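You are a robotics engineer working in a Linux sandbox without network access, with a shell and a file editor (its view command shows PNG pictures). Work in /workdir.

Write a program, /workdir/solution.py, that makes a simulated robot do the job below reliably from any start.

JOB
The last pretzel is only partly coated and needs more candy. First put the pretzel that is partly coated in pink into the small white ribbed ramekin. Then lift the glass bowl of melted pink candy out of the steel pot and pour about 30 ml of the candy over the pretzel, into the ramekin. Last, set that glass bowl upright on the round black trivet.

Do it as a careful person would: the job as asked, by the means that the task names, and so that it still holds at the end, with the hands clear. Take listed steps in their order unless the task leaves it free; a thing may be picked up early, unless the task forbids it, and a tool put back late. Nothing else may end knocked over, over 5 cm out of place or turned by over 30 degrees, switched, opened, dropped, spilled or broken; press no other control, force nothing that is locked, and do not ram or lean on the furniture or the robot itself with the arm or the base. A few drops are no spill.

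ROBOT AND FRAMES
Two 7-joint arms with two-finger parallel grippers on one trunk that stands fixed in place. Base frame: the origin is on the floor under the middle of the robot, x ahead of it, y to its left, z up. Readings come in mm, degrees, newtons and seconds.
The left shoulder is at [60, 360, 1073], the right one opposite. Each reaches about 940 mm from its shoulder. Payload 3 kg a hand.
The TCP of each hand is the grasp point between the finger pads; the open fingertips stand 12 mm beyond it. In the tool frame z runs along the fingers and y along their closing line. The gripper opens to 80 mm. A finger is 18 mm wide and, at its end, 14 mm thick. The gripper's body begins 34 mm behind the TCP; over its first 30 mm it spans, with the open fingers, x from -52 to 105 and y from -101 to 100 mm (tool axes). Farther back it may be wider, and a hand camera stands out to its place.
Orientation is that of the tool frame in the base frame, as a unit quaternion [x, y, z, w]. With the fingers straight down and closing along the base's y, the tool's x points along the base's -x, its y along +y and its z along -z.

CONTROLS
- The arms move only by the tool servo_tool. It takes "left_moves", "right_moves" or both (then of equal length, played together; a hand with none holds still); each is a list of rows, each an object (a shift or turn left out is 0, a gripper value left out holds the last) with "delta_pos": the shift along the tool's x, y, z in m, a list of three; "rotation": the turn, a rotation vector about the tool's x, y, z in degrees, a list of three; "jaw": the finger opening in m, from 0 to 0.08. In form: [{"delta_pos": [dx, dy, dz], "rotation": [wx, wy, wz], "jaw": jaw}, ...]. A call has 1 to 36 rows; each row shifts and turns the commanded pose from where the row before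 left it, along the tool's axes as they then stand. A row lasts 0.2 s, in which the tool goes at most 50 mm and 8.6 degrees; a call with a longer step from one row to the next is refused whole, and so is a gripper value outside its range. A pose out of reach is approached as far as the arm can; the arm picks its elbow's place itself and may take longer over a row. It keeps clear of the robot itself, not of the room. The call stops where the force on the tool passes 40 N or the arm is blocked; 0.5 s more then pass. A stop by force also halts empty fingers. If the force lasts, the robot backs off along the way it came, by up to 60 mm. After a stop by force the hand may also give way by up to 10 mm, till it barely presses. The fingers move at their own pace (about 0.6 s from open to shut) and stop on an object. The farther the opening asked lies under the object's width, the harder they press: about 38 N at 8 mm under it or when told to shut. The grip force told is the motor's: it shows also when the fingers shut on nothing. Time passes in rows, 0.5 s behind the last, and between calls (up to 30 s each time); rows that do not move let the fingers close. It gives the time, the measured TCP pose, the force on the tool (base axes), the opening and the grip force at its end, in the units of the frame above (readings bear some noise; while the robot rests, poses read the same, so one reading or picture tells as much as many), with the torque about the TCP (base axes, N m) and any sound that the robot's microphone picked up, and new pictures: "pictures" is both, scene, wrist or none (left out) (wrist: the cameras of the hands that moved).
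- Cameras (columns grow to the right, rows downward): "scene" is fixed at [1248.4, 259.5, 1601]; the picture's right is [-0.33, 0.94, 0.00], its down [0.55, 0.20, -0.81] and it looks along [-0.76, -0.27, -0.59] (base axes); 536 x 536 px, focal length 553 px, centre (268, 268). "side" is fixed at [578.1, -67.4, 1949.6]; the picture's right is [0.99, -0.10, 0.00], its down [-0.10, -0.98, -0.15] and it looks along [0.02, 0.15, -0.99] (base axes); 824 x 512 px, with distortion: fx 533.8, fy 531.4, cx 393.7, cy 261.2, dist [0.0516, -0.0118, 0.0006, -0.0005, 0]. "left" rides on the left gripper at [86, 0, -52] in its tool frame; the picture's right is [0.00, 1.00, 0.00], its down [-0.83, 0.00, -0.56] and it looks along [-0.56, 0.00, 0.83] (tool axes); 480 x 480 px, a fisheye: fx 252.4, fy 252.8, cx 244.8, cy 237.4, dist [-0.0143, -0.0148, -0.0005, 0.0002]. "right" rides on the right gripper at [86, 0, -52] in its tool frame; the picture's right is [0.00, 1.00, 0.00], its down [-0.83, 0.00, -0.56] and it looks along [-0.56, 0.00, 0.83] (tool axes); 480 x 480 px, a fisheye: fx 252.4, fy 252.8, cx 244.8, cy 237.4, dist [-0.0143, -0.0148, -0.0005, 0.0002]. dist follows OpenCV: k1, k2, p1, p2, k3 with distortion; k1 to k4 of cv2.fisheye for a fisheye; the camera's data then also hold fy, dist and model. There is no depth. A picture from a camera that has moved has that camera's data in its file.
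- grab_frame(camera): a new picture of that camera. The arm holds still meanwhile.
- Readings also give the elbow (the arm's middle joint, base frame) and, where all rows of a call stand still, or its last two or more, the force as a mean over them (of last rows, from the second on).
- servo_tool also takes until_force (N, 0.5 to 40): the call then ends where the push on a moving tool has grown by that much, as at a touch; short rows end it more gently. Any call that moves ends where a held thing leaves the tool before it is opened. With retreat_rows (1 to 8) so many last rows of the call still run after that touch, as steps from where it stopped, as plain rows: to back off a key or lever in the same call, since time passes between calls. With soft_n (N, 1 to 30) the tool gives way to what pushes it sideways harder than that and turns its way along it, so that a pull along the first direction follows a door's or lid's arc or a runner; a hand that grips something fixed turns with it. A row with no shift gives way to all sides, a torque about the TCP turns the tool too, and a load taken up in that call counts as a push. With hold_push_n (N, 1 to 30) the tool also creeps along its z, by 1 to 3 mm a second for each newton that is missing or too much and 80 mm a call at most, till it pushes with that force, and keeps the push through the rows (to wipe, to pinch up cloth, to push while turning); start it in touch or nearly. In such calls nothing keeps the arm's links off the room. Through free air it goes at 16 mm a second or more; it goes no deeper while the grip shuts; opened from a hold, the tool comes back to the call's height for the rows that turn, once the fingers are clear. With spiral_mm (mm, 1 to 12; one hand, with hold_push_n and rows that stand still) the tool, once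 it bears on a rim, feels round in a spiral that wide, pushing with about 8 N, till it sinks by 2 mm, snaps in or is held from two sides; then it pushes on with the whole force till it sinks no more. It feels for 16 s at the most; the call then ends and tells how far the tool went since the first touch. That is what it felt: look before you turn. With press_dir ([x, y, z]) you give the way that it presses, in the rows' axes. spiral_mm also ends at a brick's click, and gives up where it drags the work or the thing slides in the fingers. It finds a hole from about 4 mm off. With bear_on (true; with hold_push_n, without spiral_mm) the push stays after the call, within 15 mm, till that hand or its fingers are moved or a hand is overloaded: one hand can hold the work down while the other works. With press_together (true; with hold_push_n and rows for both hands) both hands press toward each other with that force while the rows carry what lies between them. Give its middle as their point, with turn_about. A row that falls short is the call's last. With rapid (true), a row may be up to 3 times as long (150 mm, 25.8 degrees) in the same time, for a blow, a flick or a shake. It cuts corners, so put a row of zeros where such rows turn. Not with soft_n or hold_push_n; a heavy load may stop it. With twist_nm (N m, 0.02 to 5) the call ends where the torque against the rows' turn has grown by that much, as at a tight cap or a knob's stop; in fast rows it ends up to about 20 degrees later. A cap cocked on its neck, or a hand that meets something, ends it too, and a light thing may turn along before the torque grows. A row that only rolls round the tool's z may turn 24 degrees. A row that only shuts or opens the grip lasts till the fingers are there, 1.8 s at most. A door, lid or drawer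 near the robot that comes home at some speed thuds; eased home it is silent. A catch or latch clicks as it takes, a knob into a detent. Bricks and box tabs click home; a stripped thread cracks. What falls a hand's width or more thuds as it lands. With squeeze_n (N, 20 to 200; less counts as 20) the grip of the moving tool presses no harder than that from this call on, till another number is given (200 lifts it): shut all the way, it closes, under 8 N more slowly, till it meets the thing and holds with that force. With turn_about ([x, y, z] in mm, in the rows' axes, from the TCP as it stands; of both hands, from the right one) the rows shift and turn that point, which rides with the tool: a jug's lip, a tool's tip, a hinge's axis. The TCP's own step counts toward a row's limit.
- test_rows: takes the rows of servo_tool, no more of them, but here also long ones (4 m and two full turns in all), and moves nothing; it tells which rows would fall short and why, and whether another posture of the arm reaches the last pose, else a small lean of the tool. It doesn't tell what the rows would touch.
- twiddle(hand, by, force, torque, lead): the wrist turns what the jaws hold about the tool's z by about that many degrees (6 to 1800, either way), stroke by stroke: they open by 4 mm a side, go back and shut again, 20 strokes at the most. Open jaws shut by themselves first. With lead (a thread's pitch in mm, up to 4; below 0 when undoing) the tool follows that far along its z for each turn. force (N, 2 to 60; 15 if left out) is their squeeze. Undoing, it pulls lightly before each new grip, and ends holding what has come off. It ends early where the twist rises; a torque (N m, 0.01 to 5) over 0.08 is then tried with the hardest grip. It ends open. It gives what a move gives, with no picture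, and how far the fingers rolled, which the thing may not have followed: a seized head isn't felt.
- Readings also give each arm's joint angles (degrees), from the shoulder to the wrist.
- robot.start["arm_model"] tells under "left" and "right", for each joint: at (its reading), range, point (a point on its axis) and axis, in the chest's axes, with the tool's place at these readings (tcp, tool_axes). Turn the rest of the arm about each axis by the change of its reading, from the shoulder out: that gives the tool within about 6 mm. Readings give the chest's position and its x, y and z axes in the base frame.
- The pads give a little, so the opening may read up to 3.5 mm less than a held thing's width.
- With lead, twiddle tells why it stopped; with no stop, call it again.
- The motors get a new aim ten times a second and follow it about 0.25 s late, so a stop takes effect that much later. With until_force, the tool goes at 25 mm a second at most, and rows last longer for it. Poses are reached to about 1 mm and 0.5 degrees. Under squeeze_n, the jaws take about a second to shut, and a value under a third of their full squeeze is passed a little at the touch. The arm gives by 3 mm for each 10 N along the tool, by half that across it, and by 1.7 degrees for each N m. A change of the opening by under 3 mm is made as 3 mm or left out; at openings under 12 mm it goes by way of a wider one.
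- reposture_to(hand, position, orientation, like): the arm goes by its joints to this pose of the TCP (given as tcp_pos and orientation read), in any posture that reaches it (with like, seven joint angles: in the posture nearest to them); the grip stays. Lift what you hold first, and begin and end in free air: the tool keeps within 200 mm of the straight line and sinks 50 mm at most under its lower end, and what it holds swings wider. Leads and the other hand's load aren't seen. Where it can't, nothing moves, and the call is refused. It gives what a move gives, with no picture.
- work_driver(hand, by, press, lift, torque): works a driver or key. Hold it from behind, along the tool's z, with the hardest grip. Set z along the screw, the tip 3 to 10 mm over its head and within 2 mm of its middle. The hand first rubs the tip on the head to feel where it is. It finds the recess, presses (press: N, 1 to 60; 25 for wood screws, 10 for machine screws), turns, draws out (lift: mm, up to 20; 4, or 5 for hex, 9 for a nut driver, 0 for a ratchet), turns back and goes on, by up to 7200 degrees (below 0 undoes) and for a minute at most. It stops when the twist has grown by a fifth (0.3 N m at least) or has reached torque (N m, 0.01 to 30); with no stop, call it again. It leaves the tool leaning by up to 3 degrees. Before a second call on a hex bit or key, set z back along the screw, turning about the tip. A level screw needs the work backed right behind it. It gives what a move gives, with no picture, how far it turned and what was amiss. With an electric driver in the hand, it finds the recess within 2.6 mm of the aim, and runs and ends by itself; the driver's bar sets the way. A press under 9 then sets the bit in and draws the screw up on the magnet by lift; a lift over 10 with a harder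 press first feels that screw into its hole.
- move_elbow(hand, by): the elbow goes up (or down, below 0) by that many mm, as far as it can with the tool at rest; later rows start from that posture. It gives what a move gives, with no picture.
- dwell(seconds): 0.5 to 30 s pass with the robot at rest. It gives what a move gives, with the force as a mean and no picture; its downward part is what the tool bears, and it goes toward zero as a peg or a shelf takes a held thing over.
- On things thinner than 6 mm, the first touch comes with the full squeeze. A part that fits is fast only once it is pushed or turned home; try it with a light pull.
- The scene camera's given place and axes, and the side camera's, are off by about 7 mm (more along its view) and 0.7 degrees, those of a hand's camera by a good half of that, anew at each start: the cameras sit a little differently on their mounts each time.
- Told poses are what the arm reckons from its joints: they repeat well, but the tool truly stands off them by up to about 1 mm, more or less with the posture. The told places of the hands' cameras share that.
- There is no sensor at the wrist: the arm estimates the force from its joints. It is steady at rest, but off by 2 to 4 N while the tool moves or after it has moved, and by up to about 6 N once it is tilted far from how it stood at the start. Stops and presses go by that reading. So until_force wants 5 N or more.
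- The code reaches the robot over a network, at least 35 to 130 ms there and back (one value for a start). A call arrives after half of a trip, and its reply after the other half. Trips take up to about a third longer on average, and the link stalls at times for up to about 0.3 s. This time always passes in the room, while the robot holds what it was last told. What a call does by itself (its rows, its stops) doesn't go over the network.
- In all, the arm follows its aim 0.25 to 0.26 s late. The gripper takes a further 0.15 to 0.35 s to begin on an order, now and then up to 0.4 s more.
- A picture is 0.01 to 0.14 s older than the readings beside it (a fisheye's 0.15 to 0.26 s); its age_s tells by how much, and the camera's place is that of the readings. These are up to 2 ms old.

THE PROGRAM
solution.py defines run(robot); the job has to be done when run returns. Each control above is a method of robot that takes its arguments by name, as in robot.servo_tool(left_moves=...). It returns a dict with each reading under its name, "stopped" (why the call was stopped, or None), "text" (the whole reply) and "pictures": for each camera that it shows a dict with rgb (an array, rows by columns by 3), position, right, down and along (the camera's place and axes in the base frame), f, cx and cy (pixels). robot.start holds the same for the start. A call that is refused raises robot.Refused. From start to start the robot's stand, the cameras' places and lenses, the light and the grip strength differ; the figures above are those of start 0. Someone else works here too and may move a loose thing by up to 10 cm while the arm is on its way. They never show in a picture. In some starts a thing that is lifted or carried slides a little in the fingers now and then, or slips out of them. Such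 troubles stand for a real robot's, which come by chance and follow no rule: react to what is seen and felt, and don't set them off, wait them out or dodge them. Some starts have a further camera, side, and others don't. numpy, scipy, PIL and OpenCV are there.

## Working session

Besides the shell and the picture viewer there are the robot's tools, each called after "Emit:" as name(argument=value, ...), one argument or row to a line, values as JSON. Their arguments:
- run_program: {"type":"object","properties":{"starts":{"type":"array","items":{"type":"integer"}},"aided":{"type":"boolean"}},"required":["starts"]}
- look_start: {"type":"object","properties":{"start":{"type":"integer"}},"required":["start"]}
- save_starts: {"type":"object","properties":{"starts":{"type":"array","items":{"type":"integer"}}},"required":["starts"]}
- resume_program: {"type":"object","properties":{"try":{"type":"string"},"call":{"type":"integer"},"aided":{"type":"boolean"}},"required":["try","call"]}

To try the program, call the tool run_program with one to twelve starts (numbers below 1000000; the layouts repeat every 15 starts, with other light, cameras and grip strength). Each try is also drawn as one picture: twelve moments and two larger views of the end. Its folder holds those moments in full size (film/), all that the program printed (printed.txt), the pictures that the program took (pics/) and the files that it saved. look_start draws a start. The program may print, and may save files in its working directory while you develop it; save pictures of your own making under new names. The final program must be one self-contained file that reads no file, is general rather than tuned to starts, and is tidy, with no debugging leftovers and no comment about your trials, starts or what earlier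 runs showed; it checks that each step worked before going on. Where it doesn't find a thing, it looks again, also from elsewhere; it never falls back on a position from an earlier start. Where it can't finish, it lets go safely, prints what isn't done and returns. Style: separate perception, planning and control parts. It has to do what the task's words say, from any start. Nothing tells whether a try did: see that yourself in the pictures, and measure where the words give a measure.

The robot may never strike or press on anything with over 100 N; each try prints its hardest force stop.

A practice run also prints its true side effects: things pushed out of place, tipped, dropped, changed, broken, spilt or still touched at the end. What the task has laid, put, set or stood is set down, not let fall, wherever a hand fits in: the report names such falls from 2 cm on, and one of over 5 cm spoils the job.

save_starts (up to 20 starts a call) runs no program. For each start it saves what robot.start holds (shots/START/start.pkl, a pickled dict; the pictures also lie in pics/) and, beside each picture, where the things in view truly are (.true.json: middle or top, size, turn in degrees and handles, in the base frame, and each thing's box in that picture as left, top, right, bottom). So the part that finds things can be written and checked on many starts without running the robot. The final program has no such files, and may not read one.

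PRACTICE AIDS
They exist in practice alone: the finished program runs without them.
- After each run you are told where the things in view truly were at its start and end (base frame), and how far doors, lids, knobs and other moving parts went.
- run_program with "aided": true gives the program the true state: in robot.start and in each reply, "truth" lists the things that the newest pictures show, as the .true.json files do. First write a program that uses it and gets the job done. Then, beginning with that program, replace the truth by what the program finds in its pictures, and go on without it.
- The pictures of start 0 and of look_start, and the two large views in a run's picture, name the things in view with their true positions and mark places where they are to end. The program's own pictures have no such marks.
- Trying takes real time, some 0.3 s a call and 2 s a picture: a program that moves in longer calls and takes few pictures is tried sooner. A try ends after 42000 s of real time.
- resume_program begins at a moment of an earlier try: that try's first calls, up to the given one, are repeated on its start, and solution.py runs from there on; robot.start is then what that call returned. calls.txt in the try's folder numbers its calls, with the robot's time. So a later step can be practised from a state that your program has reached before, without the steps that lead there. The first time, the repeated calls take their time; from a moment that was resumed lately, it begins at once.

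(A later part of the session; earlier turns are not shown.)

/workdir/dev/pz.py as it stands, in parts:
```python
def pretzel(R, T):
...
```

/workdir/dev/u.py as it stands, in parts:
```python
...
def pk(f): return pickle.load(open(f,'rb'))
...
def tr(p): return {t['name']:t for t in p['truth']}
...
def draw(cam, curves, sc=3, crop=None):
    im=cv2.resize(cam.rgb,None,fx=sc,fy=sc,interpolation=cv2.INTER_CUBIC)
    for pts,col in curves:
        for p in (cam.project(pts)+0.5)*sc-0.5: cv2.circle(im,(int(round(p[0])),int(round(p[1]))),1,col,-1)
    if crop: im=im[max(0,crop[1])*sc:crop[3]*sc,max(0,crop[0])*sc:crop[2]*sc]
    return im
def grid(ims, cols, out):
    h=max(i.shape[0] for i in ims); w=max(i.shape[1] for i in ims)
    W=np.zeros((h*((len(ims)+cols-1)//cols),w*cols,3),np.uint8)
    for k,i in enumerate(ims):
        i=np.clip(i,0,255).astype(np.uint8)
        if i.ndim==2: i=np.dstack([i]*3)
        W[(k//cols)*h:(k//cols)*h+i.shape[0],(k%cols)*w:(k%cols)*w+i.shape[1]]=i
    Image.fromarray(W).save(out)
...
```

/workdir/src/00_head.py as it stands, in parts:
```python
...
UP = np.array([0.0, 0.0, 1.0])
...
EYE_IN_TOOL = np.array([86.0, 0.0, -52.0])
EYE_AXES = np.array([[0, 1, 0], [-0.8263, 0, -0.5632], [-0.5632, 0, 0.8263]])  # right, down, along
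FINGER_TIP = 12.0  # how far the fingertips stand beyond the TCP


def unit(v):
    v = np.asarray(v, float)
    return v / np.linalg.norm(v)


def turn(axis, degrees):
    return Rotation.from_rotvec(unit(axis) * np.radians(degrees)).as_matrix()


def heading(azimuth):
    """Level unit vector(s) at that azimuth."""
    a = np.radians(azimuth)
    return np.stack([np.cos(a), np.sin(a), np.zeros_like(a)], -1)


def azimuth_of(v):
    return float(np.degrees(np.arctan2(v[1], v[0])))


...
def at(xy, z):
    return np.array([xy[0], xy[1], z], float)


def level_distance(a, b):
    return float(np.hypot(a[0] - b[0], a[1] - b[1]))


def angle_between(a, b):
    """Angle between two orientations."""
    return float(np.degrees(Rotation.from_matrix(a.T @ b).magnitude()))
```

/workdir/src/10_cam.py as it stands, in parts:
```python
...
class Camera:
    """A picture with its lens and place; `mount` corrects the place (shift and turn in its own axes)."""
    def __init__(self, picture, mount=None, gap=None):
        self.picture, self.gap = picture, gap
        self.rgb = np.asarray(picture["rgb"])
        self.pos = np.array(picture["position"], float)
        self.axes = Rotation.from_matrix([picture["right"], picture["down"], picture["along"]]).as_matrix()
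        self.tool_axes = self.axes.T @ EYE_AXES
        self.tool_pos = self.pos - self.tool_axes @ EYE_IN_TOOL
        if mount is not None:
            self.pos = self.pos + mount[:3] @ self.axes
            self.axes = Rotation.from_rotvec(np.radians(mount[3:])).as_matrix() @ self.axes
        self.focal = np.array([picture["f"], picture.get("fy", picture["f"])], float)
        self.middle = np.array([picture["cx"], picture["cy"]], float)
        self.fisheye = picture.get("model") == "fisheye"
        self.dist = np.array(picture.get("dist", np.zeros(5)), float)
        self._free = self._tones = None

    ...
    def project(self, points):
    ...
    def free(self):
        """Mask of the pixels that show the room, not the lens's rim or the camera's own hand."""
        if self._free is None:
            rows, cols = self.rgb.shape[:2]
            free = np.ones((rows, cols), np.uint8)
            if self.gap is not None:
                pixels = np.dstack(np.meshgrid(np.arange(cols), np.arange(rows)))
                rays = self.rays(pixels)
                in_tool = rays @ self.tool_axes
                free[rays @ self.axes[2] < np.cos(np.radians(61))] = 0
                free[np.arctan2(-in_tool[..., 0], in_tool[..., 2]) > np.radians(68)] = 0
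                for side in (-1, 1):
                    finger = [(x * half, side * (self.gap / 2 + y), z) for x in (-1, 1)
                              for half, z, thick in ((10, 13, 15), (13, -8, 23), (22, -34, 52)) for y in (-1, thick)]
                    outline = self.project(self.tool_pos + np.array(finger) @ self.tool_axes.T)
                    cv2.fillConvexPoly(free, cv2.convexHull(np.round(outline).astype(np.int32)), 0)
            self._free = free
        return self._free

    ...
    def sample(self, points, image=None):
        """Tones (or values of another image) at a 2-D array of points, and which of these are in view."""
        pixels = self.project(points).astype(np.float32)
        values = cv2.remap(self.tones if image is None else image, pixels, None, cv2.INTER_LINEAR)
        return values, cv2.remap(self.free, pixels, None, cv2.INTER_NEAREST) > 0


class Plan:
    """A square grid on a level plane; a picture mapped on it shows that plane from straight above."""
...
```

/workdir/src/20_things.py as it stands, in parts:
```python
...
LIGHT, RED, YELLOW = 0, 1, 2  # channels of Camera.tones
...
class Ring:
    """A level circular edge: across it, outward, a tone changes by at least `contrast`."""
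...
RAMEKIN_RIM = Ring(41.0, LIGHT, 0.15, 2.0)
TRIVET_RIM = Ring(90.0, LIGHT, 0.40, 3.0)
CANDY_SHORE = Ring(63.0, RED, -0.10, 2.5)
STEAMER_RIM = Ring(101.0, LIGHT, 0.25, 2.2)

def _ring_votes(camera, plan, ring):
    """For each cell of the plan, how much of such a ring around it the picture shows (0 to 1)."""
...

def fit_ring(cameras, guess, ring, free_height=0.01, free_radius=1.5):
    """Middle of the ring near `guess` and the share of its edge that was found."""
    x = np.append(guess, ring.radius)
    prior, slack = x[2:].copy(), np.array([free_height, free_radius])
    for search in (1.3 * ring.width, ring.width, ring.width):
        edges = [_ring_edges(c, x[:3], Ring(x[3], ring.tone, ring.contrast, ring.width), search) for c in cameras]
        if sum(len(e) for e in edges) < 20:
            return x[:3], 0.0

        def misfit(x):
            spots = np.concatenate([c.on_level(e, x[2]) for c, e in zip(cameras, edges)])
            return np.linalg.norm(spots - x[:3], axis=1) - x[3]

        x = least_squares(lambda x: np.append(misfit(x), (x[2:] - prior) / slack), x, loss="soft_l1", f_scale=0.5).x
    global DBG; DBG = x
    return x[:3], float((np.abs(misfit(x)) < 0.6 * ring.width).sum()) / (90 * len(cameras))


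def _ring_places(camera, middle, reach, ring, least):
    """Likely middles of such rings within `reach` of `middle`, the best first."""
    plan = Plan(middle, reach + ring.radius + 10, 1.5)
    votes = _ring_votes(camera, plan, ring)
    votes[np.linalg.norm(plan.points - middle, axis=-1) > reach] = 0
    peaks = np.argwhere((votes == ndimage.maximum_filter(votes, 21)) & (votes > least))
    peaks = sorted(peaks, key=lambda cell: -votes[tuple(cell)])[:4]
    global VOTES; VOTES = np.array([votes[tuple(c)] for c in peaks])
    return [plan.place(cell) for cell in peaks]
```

View /workdir/v/a.png

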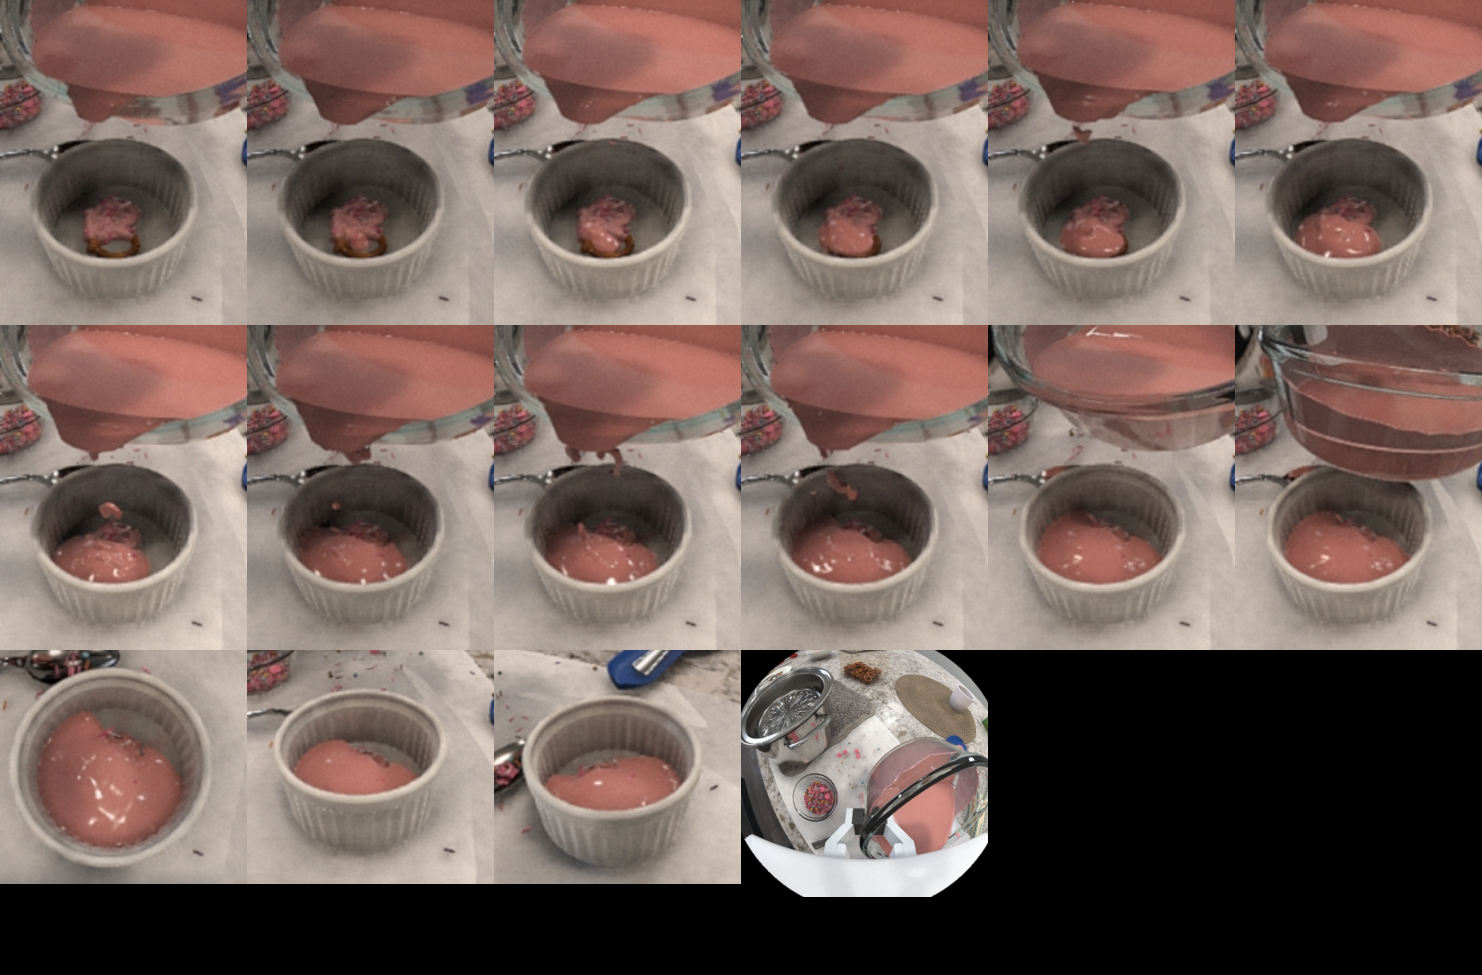

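```bash
cd /workdir; python3 - <<'E'
s=open('src/00_head.py').read()
s=s.replace('''FINGER_TIP = 12.0  # how far the fingertips stand beyond the TCP
''','''FINGER_TIP = 12.0  # how far the fingertips stand beyond the TCP

# Sizes of the things; heights count from the counter.
TRIVET_RADIUS, TRIVET_TOP = 90.0, 17.0
PRETZEL_THICKNESS = 12.0
RAMEKIN_TOP, RAMEKIN_DEPTH = 45.0, 39.0
RAMEKIN_MOUTH, RAMEKIN_FLOOR = 40.0, 35.0  # inner radii
POT_REACH, POT_TOP = 152.0, 146.0  # with its handles
STEAMER_TOP = 135.0
BOWL_RIM_IN_POT = 161.0
BOWL_RADIUS, BOWL_WALL, BOWL_HEIGHT = 75.0, 67.5, 74.0  # outside of the rim, middle of the wall
''')
s=s.replace('''def angle_between(a, b):
    """Angle between two orientations."""
    return float(np.degrees(Rotation.from_matrix(a.T @ b).magnitude()))
''','''def circle(radius, z, count=36):
    return radius * heading(np.linspace(0.0, 360.0, count, endpoint=False)) + z * UP


def rotation_vector(matrix):
    return Rotation.from_matrix(matrix).as_rotvec(degrees=True)


def rotation_matrix(vector):
    return Rotation.from_rotvec(vector, degrees=True).as_matrix()


@dataclass(frozen=True)
class Pose:
    pos: np.ndarray
    axes: np.ndarray

    def __matmul__(self, inner):
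        return Pose(self.place(inner.pos), self.axes @ inner.axes)

    def inverse(self):
        return Pose(-self.pos @ self.axes, self.axes.T)

    def place(self, points):
        return self.pos + np.asarray(points, float) @ self.axes.T

    def shifted(self, by):
        return Pose(self.pos + by, self.axes)

    def distance(self, other):
        return float(np.linalg.norm(self.pos - other.pos))

    def angle(self, other):
        return float(np.linalg.norm(rotation_vector(self.axes.T @ other.axes)))
''')
s=s.replace("return Rotation.from_rotvec(unit(axis) * np.radians(degrees)).as_matrix()","return rotation_matrix(unit(axis) * degrees)")
open('src/00_head.py','w').write(s)
s=open('src/10_cam.py').read()
s=s.replace('''        self.tool_axes = self.axes.T @ EYE_AXES
        self.tool_pos = self.pos - self.tool_axes @ EYE_IN_TOOL
''','''        self.tool = Pose(self.pos, self.axes.T @ EYE_AXES) @ Pose(-EYE_IN_TOOL, np.eye(3))
''').replace("Rotation.from_rotvec(np.radians(mount[3:])).as_matrix()","rotation_matrix(mount[3:])").replace("rays @ self.tool_axes","rays @ self.tool.axes").replace("self.project(self.tool_pos + np.array(finger) @ self.tool_axes.T)","self.project(self.tool.place(finger))").replace("self.picture, self.gap = picture, gap","self.gap = gap")
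open('src/10_cam.py','w').write(s)
s=open('src/20_things.py').read()
s=s.replace("    global DBG; DBG = x\n","").replace("    global VOTES; VOTES = np.array([votes[tuple(c)] for c in peaks])\n","")
i=s.index("def _ring_places")
s=s[:i]+'''def _likeliest_ring(camera, middle, reach, ring):
    """The vote for the best such ring within `reach` of `middle`, and its place."""
    plan = Plan(middle, reach + ring.radius + 10, 1.5)
    votes = cv2.blur(_ring_votes(camera, plan, ring), (2, 2), anchor=(0, 0))
    votes[np.linalg.norm(plan.points - middle, axis=-1) > reach] = 0
    cell = np.unravel_index(votes.argmax(), votes.shape)
    return votes[cell], plan.place(np.add(cell, 0.5))


def _find_ring(camera, middle, reach, ring, least_vote, least_share):
    vote, place = _likeliest_ring(camera, middle, reach, ring)
    if vote < least_vote:
        return None
    place, share = fit_ring([camera], place, ring)
    return place if share >= least_share else None


def find_ramekin(camera, near, reach, counter):
    """Middle of the ramekin's rim."""
    rim = _find_ring(camera, at(near, counter + RAMEKIN_TOP), reach, RAMEKIN_RIM, 0.62, 0.5)
    if rim is None:
        return None
    tones, seen = camera.sample(rim + circle(RAMEKIN_RIM.radius + 2, 0)[None])
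    white = (tones[..., LIGHT] > -0.6) & (np.abs(tones[..., RED]) < 0.1)
    return rim if white[seen].mean() > 0.8 else None


def find_trivet(camera, near, reach, counter):
    """Middle of the trivet's top."""
    return _find_ring(camera, at(near, counter + TRIVET_TOP), reach, TRIVET_RIM, 0.5, 0.45)


def find_pot(camera, bowl, counter):
    """Middle of the steamer's rim around the bowl."""
    return _find_ring(camera, at(bowl, counter + STEAMER_TOP), 30, STEAMER_RIM, 0.5, 0.4)


def find_candy(camera, near, reach, bottom):
    """Middle of the candy's surface in a bowl whose foot is at the height `bottom`."""
    vote, place = max((_likeliest_ring(camera, at(near, bottom + fill), reach, CANDY_SHORE)
                       for fill in (12, 22, 32, 42)), key=lambda found: found[0])
    if vote < 0.5:
        return None
    place, share = fit_ring([camera], place, CANDY_SHORE, free_height=10)
    return place if share > 0.45 else None


def is_pink(tones):
    return (tones[..., RED] > 0.19) & (tones[..., YELLOW] < 0.25)


def is_dough(tones):
    return (tones[..., RED] > 0.25) & (tones[..., YELLOW] > 0.4)


@dataclass(frozen=True)
class Pretzel:
    pos: np.ndarray
    azimuth: float  # of its length, from the bare end to the coated one


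def find_pretzel(camera, near, reach, z):
    """The partly coated pretzel: a blob of its size with a pink and a brown part, lying at that height."""
    plan = Plan(at(near, z), reach + 40, 0.5 if reach < 80 else 1.0)
    tones, seen = camera.sample(plan.points)
    coat, dough = is_pink(tones) & seen, is_dough(tones) & seen
    coloured = ((tones[..., RED] > 0.19) & seen).astype(np.uint8)
    size = int(2.5 / plan.step) | 1
    labels, _ = ndimage.label(cv2.morphologyEx(coloured, cv2.MORPH_OPEN, np.ones((size, size), np.uint8)))
    cell, found = plan.step ** 2, []
    for label in np.flatnonzero(np.bincount(labels.ravel())[1:] * cell > 450) + 1:
        blob = labels == label
        pink, brown = plan.points[blob & coat], plan.points[blob & dough]
        if len(pink) * cell < 300 or len(brown) * cell < 40:
            continue
        azimuth = azimuth_of(pink.mean(0) - brown.mean(0))
        axes = turn(UP, azimuth)
        low, high = np.percentile(plan.points[blob] @ axes, [0.5, 99.5], axis=0)
        length, width = (high - low)[:2]
        if 32 < length < 66 and 22 < width < 52:
            found.append(Pretzel(axes @ (low + high) / 2, azimuth))
    return min(found, key=lambda pretzel: level_distance(pretzel.pos, near), default=None)


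'''
s=s.replace("free_height=0.01, free_radius=1.5","free_height=0.01, free_radius=0.3").replace("CANDY_SHORE = Ring(63.0","CANDY_SHORE = Ring(64.0").replace("STEAMER_RIM = Ring(101.0","STEAMER_RIM = Ring(102.3").replace("TRIVET_RIM = Ring(90.0","TRIVET_RIM = Ring(TRIVET_RADIUS")
open('src/20_things.py','w').write(s)
E
cat > src/25_candy.py <<'E'
# ======================================================================================
# Perception: the candy in the ramekin
# ======================================================================================

YIELD_LENGTH = 2.5  # thick candy stands sqrt(2 * this * d) high at a distance d from its free edge
PRETZEL_ML = 6.0


@dataclass(frozen=True)
class Mound:
    ml: float
    top: np.ndarray  # where its summit is, from the middle of the ramekin (x, y)


def _mound_edge(camera, rim):
    """Points (x, y, height) where the candy's edge is seen on the ramekin's floor and wall."""
    flat = Plan(np.zeros(3), RAMEKIN_FLOOR + 28, 0.5).points  # the inside, unrolled
    outward = np.linalg.norm(flat, axis=-1) + 1e-9
    height = np.maximum(outward - RAMEKIN_FLOOR, 0)
    radius = outward - height * (1 - (RAMEKIN_MOUTH - 1 - RAMEKIN_FLOOR) / RAMEKIN_DEPTH)
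    inside = flat * (radius / outward)[..., None] + height[..., None] * UP
    points = rim + inside - RAMEKIN_DEPTH * UP
    tones, seen = camera.sample(points)
    sight = camera.pos - points
    mouth = points + sight * ((rim[2] - points[..., 2]) / sight[..., 2])[..., None]
    seen &= (np.linalg.norm(mouth - rim, axis=-1) < RAMEKIN_MOUTH - 0.5) & (height < 27)

    pink = ((tones[..., RED] > 0.24) & seen).astype(np.uint8)
    pink = cv2.morphologyEx(pink, cv2.MORPH_CLOSE, np.ones((5, 5), np.uint8))
    pink = cv2.morphologyEx(pink, cv2.MORPH_OPEN, cv2.getStructuringElement(cv2.MORPH_ELLIPSE, (21, 21)))
    outlines, _ = cv2.findContours(pink, cv2.RETR_EXTERNAL, cv2.CHAIN_APPROX_NONE)
    if not outlines:
        return np.zeros((0, 3))
    cols, rows = max(outlines, key=cv2.contourArea)[:, 0].T
    free = cv2.erode(seen.astype(np.uint8), np.ones((9, 9), np.uint8))[rows, cols] > 0
    return inside[rows[free], cols[free]]


def measure_mound(camera, rim):
    """The candy poured so far, from the round mound that fits its visible edge."""
    edge = _mound_edge(camera, rim)
    if len(edge) < 30:
        return None

    def misfit(x):
        depth = np.maximum(x[2] - np.linalg.norm(edge[:, :2] - x[:2], axis=1), -1e9)
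        stands = np.sqrt(2 * YIELD_LENGTH * np.maximum(depth, 0) + YIELD_LENGTH ** 2) - YIELD_LENGTH
        return np.append(stands + np.minimum(depth, 0) - edge[:, 2], x[:2] / 10)

    x = least_squares(misfit, [0.0, 0.0, 30.0], loss="soft_l1").x
    floor = Plan(np.zeros(3), RAMEKIN_FLOOR, 1.0).points[..., :2]
    floor = floor[np.linalg.norm(floor, axis=-1) < RAMEKIN_FLOOR]
    depth = np.maximum(x[2] - np.linalg.norm(floor - x[:2], axis=1), 0)
    global DBG; DBG = x, edge
    return Mound(float(np.sqrt(2 * YIELD_LENGTH * depth).sum()) / 1000 - PRETZEL_ML, x[:2])


E
cat > /tmp/a.py <<'E'
exec(open('/workdir/dev/u.py').read())
M=pk('dev/mounts.pkl')
G={'p4':30,'r1':35,'p1':56,'p3':30,'p2':56}
f=lambda a,k:'  none   ' if a is None else '%4.1f %4.1f'%tuple((a-k)[:2])
for s in (0,2,3,5,7,9,13,19):
    o=[]
    for t in ('c0','c2','c3','p0','p1','p2','p3','r1'):
        p=pk(f'runs/012_start{s}/k_{t}_right.pkl'); cam=Camera(p,M[s,'right'],G.get(t,80)); k=np.array(tr(p)['pink dipped pretzel']['centre'])
        a=find_pretzel(cam,(680,-150) if t[0]=='c' else k,300 if t[0]=='c' else 60,k[2]+1)
        o.append(f(a and a.pos,k)+(' %3.0f'%a.azimuth if a else '    '))
    print('%2d'%s,'|'.join(o))
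for s in (0,2,3,5,7,9,13,19):
    o=[]
    for t in ('c0','c2','c3','p0','p3','p4','r1'):
        p=pk(f'runs/012_start{s}/k_{t}_right.pkl'); cam=Camera(p,M[s,'right'],G.get(t,80)); k=np.array(tr(pk(f'runs/012_start{s}/k_r0_right.pkl'))['ramekin']['centre'])
        o.append(f(find_ramekin(cam,(680,-150),300,915),k))
    for t in ('c2','c3','b0','b1'):
        p=pk(f'runs/012_start{s}/k_{t}_left.pkl'); cam=Camera(p,M[s,'left'],80); k=np.array(tr(p)['glass dipping bowl']['centre'])
        a=find_candy(cam,(650,250),200,1002); o.append(f(a,k)+' %.0f'%(a[2] if a is not None else 0))
    o.append(f(find_pot(cam,k,915),k))
    print('%2d'%s,'|'.join(o))
ims=[]
for g in ['008_start1/k_h46b','008_start1/k_h47b','008_start1/k_h48a','008_start1/k_h48b','008_start1/k_h49a','008_start1/k_h49b','008_start1/k_h50a','008_start1/k_h50b','008_start1/k_h51a','008_start1/k_h51b','009_start1/k_i0','009_start1/k_i4','009_start1/k_j0','009_start1/k_j1','009_start1/k_j2']:
    cam=Camera(pk(f'runs/{g}_right.pkl'),None,0)
    rim=find_ramekin(cam,(650,-60),30,915)
    if rim is None: print(g,'no rim'); continue
    rim,sh=fit_ring([cam],rim,RAMEKIN_RIM,free_height=8,free_radius=0.01)
    t=time.time(); m=measure_mound(cam,rim); print(g[-4:],rim,'%.2f'%sh,'%.1f'%m.ml,DBG[0],'%.2f'%(time.time()-t))
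    c=cam.project(rim).astype(int)
    ims.append(draw(cam,[(rim+DBG[1][::4]-RAMEKIN_DEPTH*UP,(0,255,0)),(rim+circle(41,0),(0,0,255))],2,(c[0]-70,c[1]-65,c[0]+70,c[1]+65)))
grid(ims,5,'v/a.png')
E
time python3 /tmp/a.py
```

```text
 0   none       | 0.1  1.2  78| 0.1  1.3  79|-0.5  2.0  90|-0.4  2.3  87| 0.1  1.7  84| 0.5 -0.2  86|-0.4  2.3  72
 2   none       |-1.2  0.1  83|-0.6  0.5  78|-0.7  0.5  91|-0.8  0.3  90|-0.5 -1.4  88|-0.8 -1.0  90|-0.4  0.2  75
 3   none       |  none       |  none       |-2.7  2.0  89|-1.9  1.3  89|-1.6  0.7  88|-0.6 -2.4  87|  none       
 5   none       |-1.1  3.4  81|-1.1  2.8  73|-1.8  3.0  90|-1.5  2.9  87|-0.9  2.7  88|-0.3  1.9  86|-2.0  3.3  78
 7   none       |-0.7  1.3  81|-0.0  0.8  95|-0.9  1.8  88|-0.6  2.4  91|-0.0  2.1  83| 0.8  0.9  84|-1.2  1.6  79
 9   none       |-1.1  0.9  80|-0.4  1.1  80|-1.1  1.2  91|-0.7  1.6  89|-0.2  1.5  86|-0.0 -0.3  88|-1.7  1.4  78
13   none       | 0.5 -0.5  79| 0.4  0.7  82|-0.1 -0.5  92|-0.1 -0.1  89| 0.3 -0.4  87| 0.6 -3.1  88| 0.4 -0.3  76
19   none       |  none       |  none       |-1.6  0.9  84|-1.2  0.9  87|-0.8  1.3  87|-1.0 -0.9  86|  none       
 0  3.1  2.2| 2.2  2.1| 1.4  1.4|  none   |  none   | 0.2  1.9| 0.2  1.1|-0.5 -0.2 1025| 0.2  0.3 1023| 0.2 -0.1 1024| 0.7  0.1 1025|10.0  4.5
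 2 -1.2 -1.1|-1.0 -1.5|-0.7 -0.9|  none   |  none   | 0.1 -0.2| 0.2 -0.6| 0.1  2.3 1020| 5.0  1.6 1038| 0.2  0.3 1024| 3.0  0.3 1027| 9.7  4.5
 3  1.5  1.6| 0.5  1.5| 0.1  0.1|  none   |  none   |-1.5  0.9|-1.7  1.2| 0.3 -1.6 1021|-0.6  0.2 1019|-0.5 -0.2 1021|-1.2 -0.3 1021|  none   
 5  2.6  2.7| 1.4  3.5| 0.0  1.9|  none   |  none   |-0.9  3.1|-1.2  2.6| 0.6  2.1 1021|-0.0  0.2 1024|-0.3 -0.0 1025|-0.0  0.3 1025| 9.0  5.2
 7  1.7  1.5| 0.4  1.2| 0.1  0.8|  none   |  none   |-0.1  1.7|-0.2  1.0| 3.0  1.8 1028| 2.6 -0.2 1026| 0.0 -0.6 1025| 0.5 -0.3 1025| 8.3  3.9
 9  2.7  1.5| 1.8  1.3| 1.3  0.7|  none   |  none   |-0.2  1.0|-0.9  0.5|-0.2  1.2 1024|-6.7  0.8 1044| 0.2  0.7 1024| 1.1  1.1 1025|10.2  5.5
13  2.0  0.1| 1.9 -0.7| 1.9 -0.5|  none   |  none   | 0.8 -1.1| 0.5 -1.2|-0.2  2.3 1020| 4.8  2.8 1039|-0.8  0.9 1024|-0.2  1.0 1024| 9.2  5.7
19 -0.0  0.4|-0.4  0.3|-0.3  0.8|  none   |  none   |-1.0  0.3| 0.4 -0.4| 1.9  0.3 1027| 0.9 -0.2 1025|-0.8 -0.6 1024|-0.2 -0.4 1025| 8.7  3.8
008_start1/k_h46b no rim
008_start1/k_h47b no rim
008_start1/k_h48a no rim
008_start1/k_h48b no rim
008_start1/k_h49a no rim
008_start1/k_h49b no rim
008_start1/k_h50a no rim
008_start1/k_h50b no rim
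008_start1/k_h51a no rim
008_start1/k_h51b no rim
k_i0 [645.34 -60.6  963.42] 0.81 38.0 [-154.16  -60.37  196.26] 0.02
009_start1/k_i4 no rim
k_j0 [647.48 -56.31 958.47] 0.77 41.9 [-259.98 -141.54  330.44] 0.02
k_j1 [645.24 -60.44 962.78] 1.00 37.7 [-143.65  -57.14  185.08] 0.02
k_j2 [646.73 -56.06 963.12] 0.97 35.2 [-158.53 -192.88  277.27] 0.02
real	0m16.573s
user	0m15.544s
sys	0m1.387s
```

View /workdir/v/a.png

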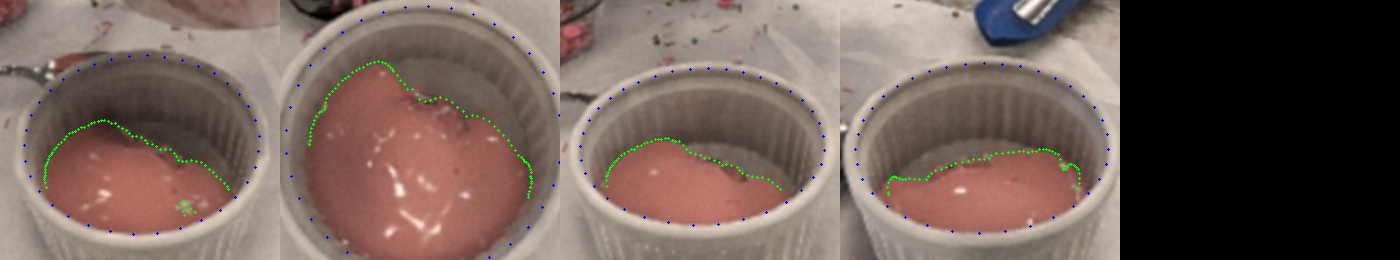

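```bash
cd /workdir; cat > /tmp/a.py <<'E'
exec(open('/workdir/dev/u.py').read())
M=pk('dev/mounts.pkl'); ims=[]
for s in (3,19,9):
  for t in ('c3','r1'):
    p=pk(f'runs/012_start{s}/k_{t}_right.pkl'); cam=Camera(p,M[s,'right'],35); k=np.array(tr(p)['pink dipped pretzel']['centre'])
    pl=Plan(k,40,0.4); v,_=cam.sample(pl.points,cam.rgb); tn,_=cam.sample(pl.points)
    ims+= [v,tn[...,1]*400,tn[...,2]*400+50]
    print(s,t,np.percentile(tn[...,2],[90,95,97,99]),np.percentile(tn[...,1],[80,90,95,99]))
for s in (3,19,9):
    p=pk(f'runs/012_start{s}/k_b0_left.pkl'); cam=Camera(p,M[s,'left'],35); k=np.array(tr(p)['glass dipping bowl']['centre'])
    pl=Plan(at(k,1050)+[60,0,0],60,0.6); ims.append(cam.sample(pl.points,cam.rgb)[0])
grid(ims,6,'v/a.png')
E
time python3 /tmp/a.py
```

```text
3 c3 [-0.    0.07  0.19  0.32] [0.19 0.28 0.32 0.39]
3 r1 [0.04 0.05 0.16 0.34] [0.11 0.3  0.34 0.41]
19 c3 [0.   0.04 0.13 0.3 ] [0.2  0.31 0.33 0.41]
19 r1 [0.06 0.07 0.14 0.31] [0.1  0.3  0.33 0.41]
9 c3 [-0.    0.07  0.21  0.39] [0.19 0.29 0.33 0.4 ]
9 r1 [0.05 0.06 0.2  0.39] [0.11 0.31 0.36 0.43]
real	0m0.895s
user	0m0.993s
sys	0m0.092s
```

View /workdir/v/a.png

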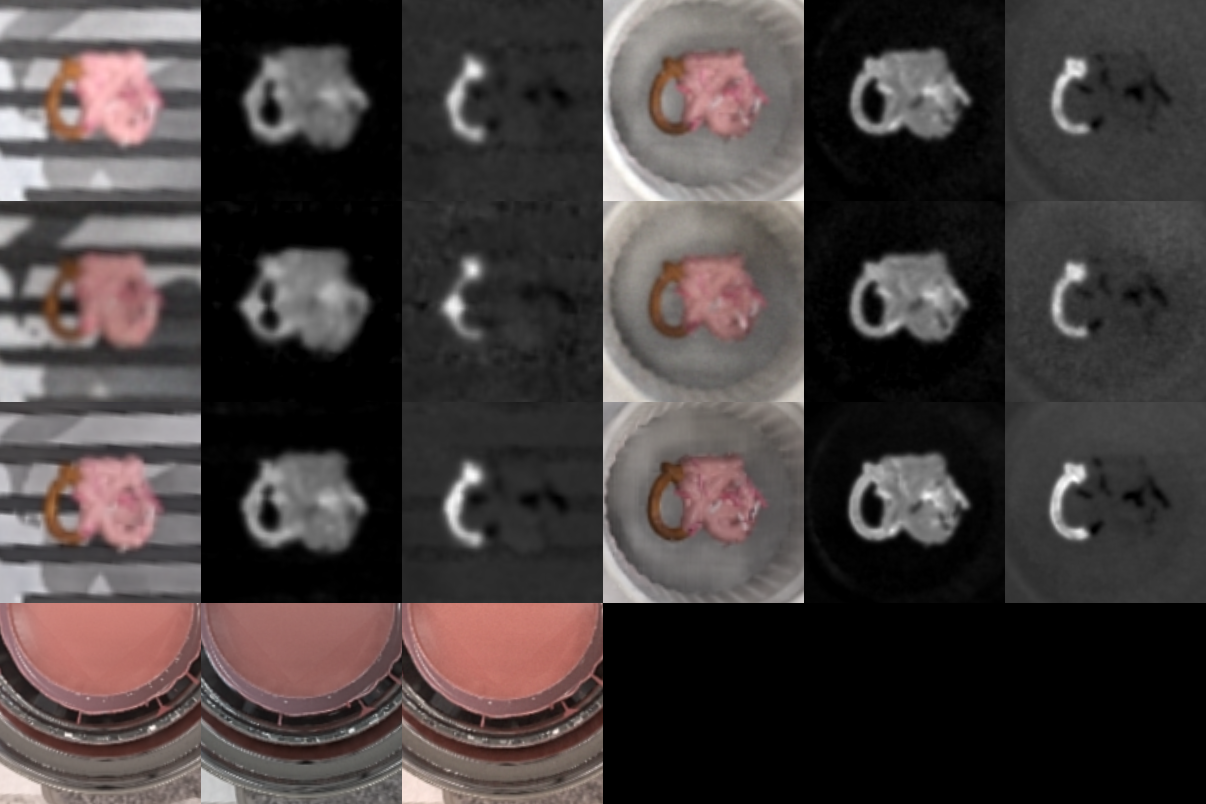

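```bash
cd /workdir; python3 - <<'E'
s=open('src/20_things.py').read()
s=s.replace("(tones[..., YELLOW] < 0.25)","(tones[..., YELLOW] < 0.16)").replace("(tones[..., RED] > 0.25) & (tones[..., YELLOW] > 0.4)","(tones[..., RED] > 0.19) & (tones[..., YELLOW] > 0.2)").replace("len(brown) * cell < 40","len(brown) * cell < 25")
s=s.replace("place, share = fit_ring([camera], place, ring)\n","place, share = fit_ring([camera], place, ring, free_height=1.0)\n")
s=s.replace("""    white = (tones[..., LIGHT] > -0.6) & (np.abs(tones[..., RED]) < 0.1)
    return rim if white[seen].mean() > 0.8 else None""","""    white = (tones[..., LIGHT] > -0.6) & (np.abs(tones[..., RED]) < 0.1)
    return rim if white[seen].mean() > 0.55 else None""")
open('src/20_things.py','w').write(s)
E
cat > src/25_candy.py <<'E'
# ======================================================================================
# Perception: the candy in the ramekin
# ======================================================================================

YIELD_LENGTH = 2.0  # thick candy stands sqrt(2 * this * d) high at a distance d from its free edge
PRETZEL_ML = 5.0


@dataclass(frozen=True)
class Mound:
    ml: float
    middle: np.ndarray  # of its mass, from the middle of the ramekin


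def measure_mound(camera, rim):
    """The candy poured so far: its height everywhere follows from where its edge is seen."""
    flat = Plan(np.zeros(3), RAMEKIN_FLOOR + 28, 0.5).points  # floor and wall, unrolled
    outward = np.linalg.norm(flat, axis=-1) + 1e-9
    height = np.maximum(outward - RAMEKIN_FLOOR, 0)
    radius = outward - height * (1 - (RAMEKIN_MOUTH - 1 - RAMEKIN_FLOOR) / RAMEKIN_DEPTH)
    inside = flat * (radius / outward)[..., None] + height[..., None] * UP
    points = rim + inside - RAMEKIN_DEPTH * UP
    tones, seen = camera.sample(points)
    sight = camera.pos - points
    mouth = points + sight * ((rim[2] - points[..., 2]) / sight[..., 2])[..., None]
    seen &= np.linalg.norm(mouth - rim, axis=-1) < RAMEKIN_MOUTH - 1.5

    nearest = ndimage.distance_transform_edt(~seen, return_distances=False, return_indices=True)
    pink = ((tones[..., RED] > 0.24)[tuple(nearest)] & (height < 27)).astype(np.uint8)
    pink = cv2.morphologyEx(pink, cv2.MORPH_CLOSE, np.ones((7, 7), np.uint8))
    pink = cv2.morphologyEx(pink, cv2.MORPH_OPEN, cv2.getStructuringElement(cv2.MORPH_ELLIPSE, (21, 21)))
    outlines, _ = cv2.findContours(pink, cv2.RETR_EXTERNAL, cv2.CHAIN_APPROX_NONE)
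    if not outlines:
        return None
    outline = max(outlines, key=cv2.contourArea)
    cols, rows = outline[::2, 0].T
    edge = inside[rows, cols][seen[rows, cols]]
    covered = cv2.drawContours(np.zeros_like(pink), [outline], 0, 1, -1) > 0
    floor = flat[::2, ::2][(covered & (height == 0))[::2, ::2]]
    if len(edge) < 15 or len(floor) < 100:
        return None
    distance = np.linalg.norm(floor[:, None, :2] - edge[:, :2], axis=-1)
    depth = np.sqrt((2 * YIELD_LENGTH * distance + edge[:, 2] ** 2).min(1))
    global DBG; DBG = edge, len(floor)
    return Mound(float(depth.sum()) / 1000 - PRETZEL_ML, np.average(floor, axis=0, weights=depth))


E
cat > /tmp/a.py <<'E'
exec(open('/workdir/dev/u.py').read())
M=pk('dev/mounts.pkl')
G={'p4':30,'r1':35,'p1':56,'p3':30,'p2':56}
f=lambda a,k:'  none   ' if a is None else '%4.1f %4.1f'%tuple((a-k)[:2])
for s in (2,3,19):
    o=[]
    for t in ('c0','c2','c3','p0','p1','p2','p3','r1'):
        p=pk(f'runs/012_start{s}/k_{t}_right.pkl'); cam=Camera(p,M[s,'right'],G.get(t,80)); k=np.array(tr(p)['pink dipped pretzel']['centre'])
        a=find_pretzel(cam,(680,-150) if t[0]=='c' else k,300 if t[0]=='c' else 60,k[2]+1)
        o.append(f(a and a.pos,k)+(' %3.0f'%a.azimuth if a else '    '))
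    print('%2d'%s,'|'.join(o),find_pot(Camera(pk(f'runs/012_start{s}/k_b0_left.pkl'),M[s,'left'],80),k+[-60,337,0],915))
ims=[]
for g in ['008_start1/k_h44a','008_start1/k_h46b','008_start1/k_h47b','008_start1/k_h48a','008_start1/k_h48b','008_start1/k_h49a','008_start1/k_h49b','008_start1/k_h50a','008_start1/k_h50b','008_start1/k_h51a','008_start1/k_h51b','009_start1/k_i0','009_start1/k_i4','009_start1/k_j0','009_start1/k_j1','009_start1/k_j2']:
    cam=Camera(pk(f'runs/{g}_right.pkl'),None,0)
    rim=find_ramekin(cam,(650,-60),30,915)
    if rim is None: print(g,'no rim',_likeliest_ring(cam,at((650,-60),960),30,RAMEKIN_RIM)); rim=np.array([645.3,-60.6,963.4])
    rim,sh=fit_ring([cam],rim,RAMEKIN_RIM,free_height=8,free_radius=0.01)
    t=time.time(); m=measure_mound(cam,rim); print(g[-4:],rim,'%.2f'%sh,'%.1f'%m.ml,m.middle,DBG[1],'%.2f'%(time.time()-t))
E
time python3 /tmp/a.py
```

```text
 2 -3.0 -1.5  89|-0.7 -0.3  93|-0.4 -0.0  91|-0.4  0.4  94|-0.6  0.2  91|-0.4 -1.4  87|-0.3 -1.0  86|-0.2 -0.3  91 [ 648.4   280.33 1049.36]
 3 -2.7  1.0  73|-2.4  1.6  91|-1.6  1.1  92|-2.3  1.8  93|-1.7  1.2  91|-1.6  0.7  87|-0.6 -2.4  87|-2.8  1.5  89 [ 700.09  279.76 1049.3 ]
19 -1.6  0.1  68|-1.8  0.2  83|-1.5  1.5  83|-1.3  0.5  93|-0.9  0.7  91|-0.8  1.3  88|-0.8 -0.8  85|-1.7  1.2  91 [ 597.7   279.85 1050.03]
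h44a [645.33 -60.45 964.03] 0.74 3.8 [-3.45 -8.33  0.  ] 1803 0.02
h46b [645.29 -60.27 963.65] 0.69 4.0 [-3.17 -8.29  0.  ] 1819 0.02
h47b [645.31 -60.4  963.81] 0.70 5.2 [-3.56 -8.5   0.  ] 1921 0.02
h48a [645.22 -60.2  963.47] 0.70 6.6 [-2.78 -9.16  0.  ] 1999 0.02
h48b [645.32 -60.2  963.36] 0.70 7.6 [-3.79 -9.07  0.  ] 2122 0.02
h49a [645.25 -60.38 963.57] 0.72 8.8 [-5.1  -9.44  0.  ] 2235 0.02
h49b [645.3  -60.44 963.69] 0.71 12.9 [-7.05 -9.36  0.  ] 2604 0.02
h50a [645.14 -60.49 963.7 ] 0.70 15.1 [-6.95 -9.03  0.  ] 2768 0.02
h50b [645.23 -60.44 963.62] 0.71 20.5 [-6.81 -7.07  0.  ] 3032 0.02
h51a [645.24 -60.22 963.18] 0.71 16.1 [-6.   -4.34  0.  ] 3101 0.02
h51b [645.17 -60.3  963.35] 0.72 26.6 [-5.44 -7.07  0.  ] 3406 0.02
k_i0 [645.34 -60.6  963.43] 0.81 29.3 [-5.34 -5.98  0.  ] 3531 0.03
k_i4 [645.48 -60.73 963.57] 0.74 29.0 [-5.39 -6.03  0.  ] 3519 0.03
k_j0 [647.47 -56.31 958.48] 0.77 25.7 [-5.93 -7.39  0.  ] 3313 0.06
k_j1 [645.24 -60.45 962.8 ] 1.00 31.2 [-4.65 -5.74  0.  ] 3604 0.02
k_j2 [646.72 -56.06 963.14] 0.97 30.5 [-4.86 -5.73  0.  ] 3600 0.02
real	0m3.514s
user	0m3.130s
sys	0m0.528s
```

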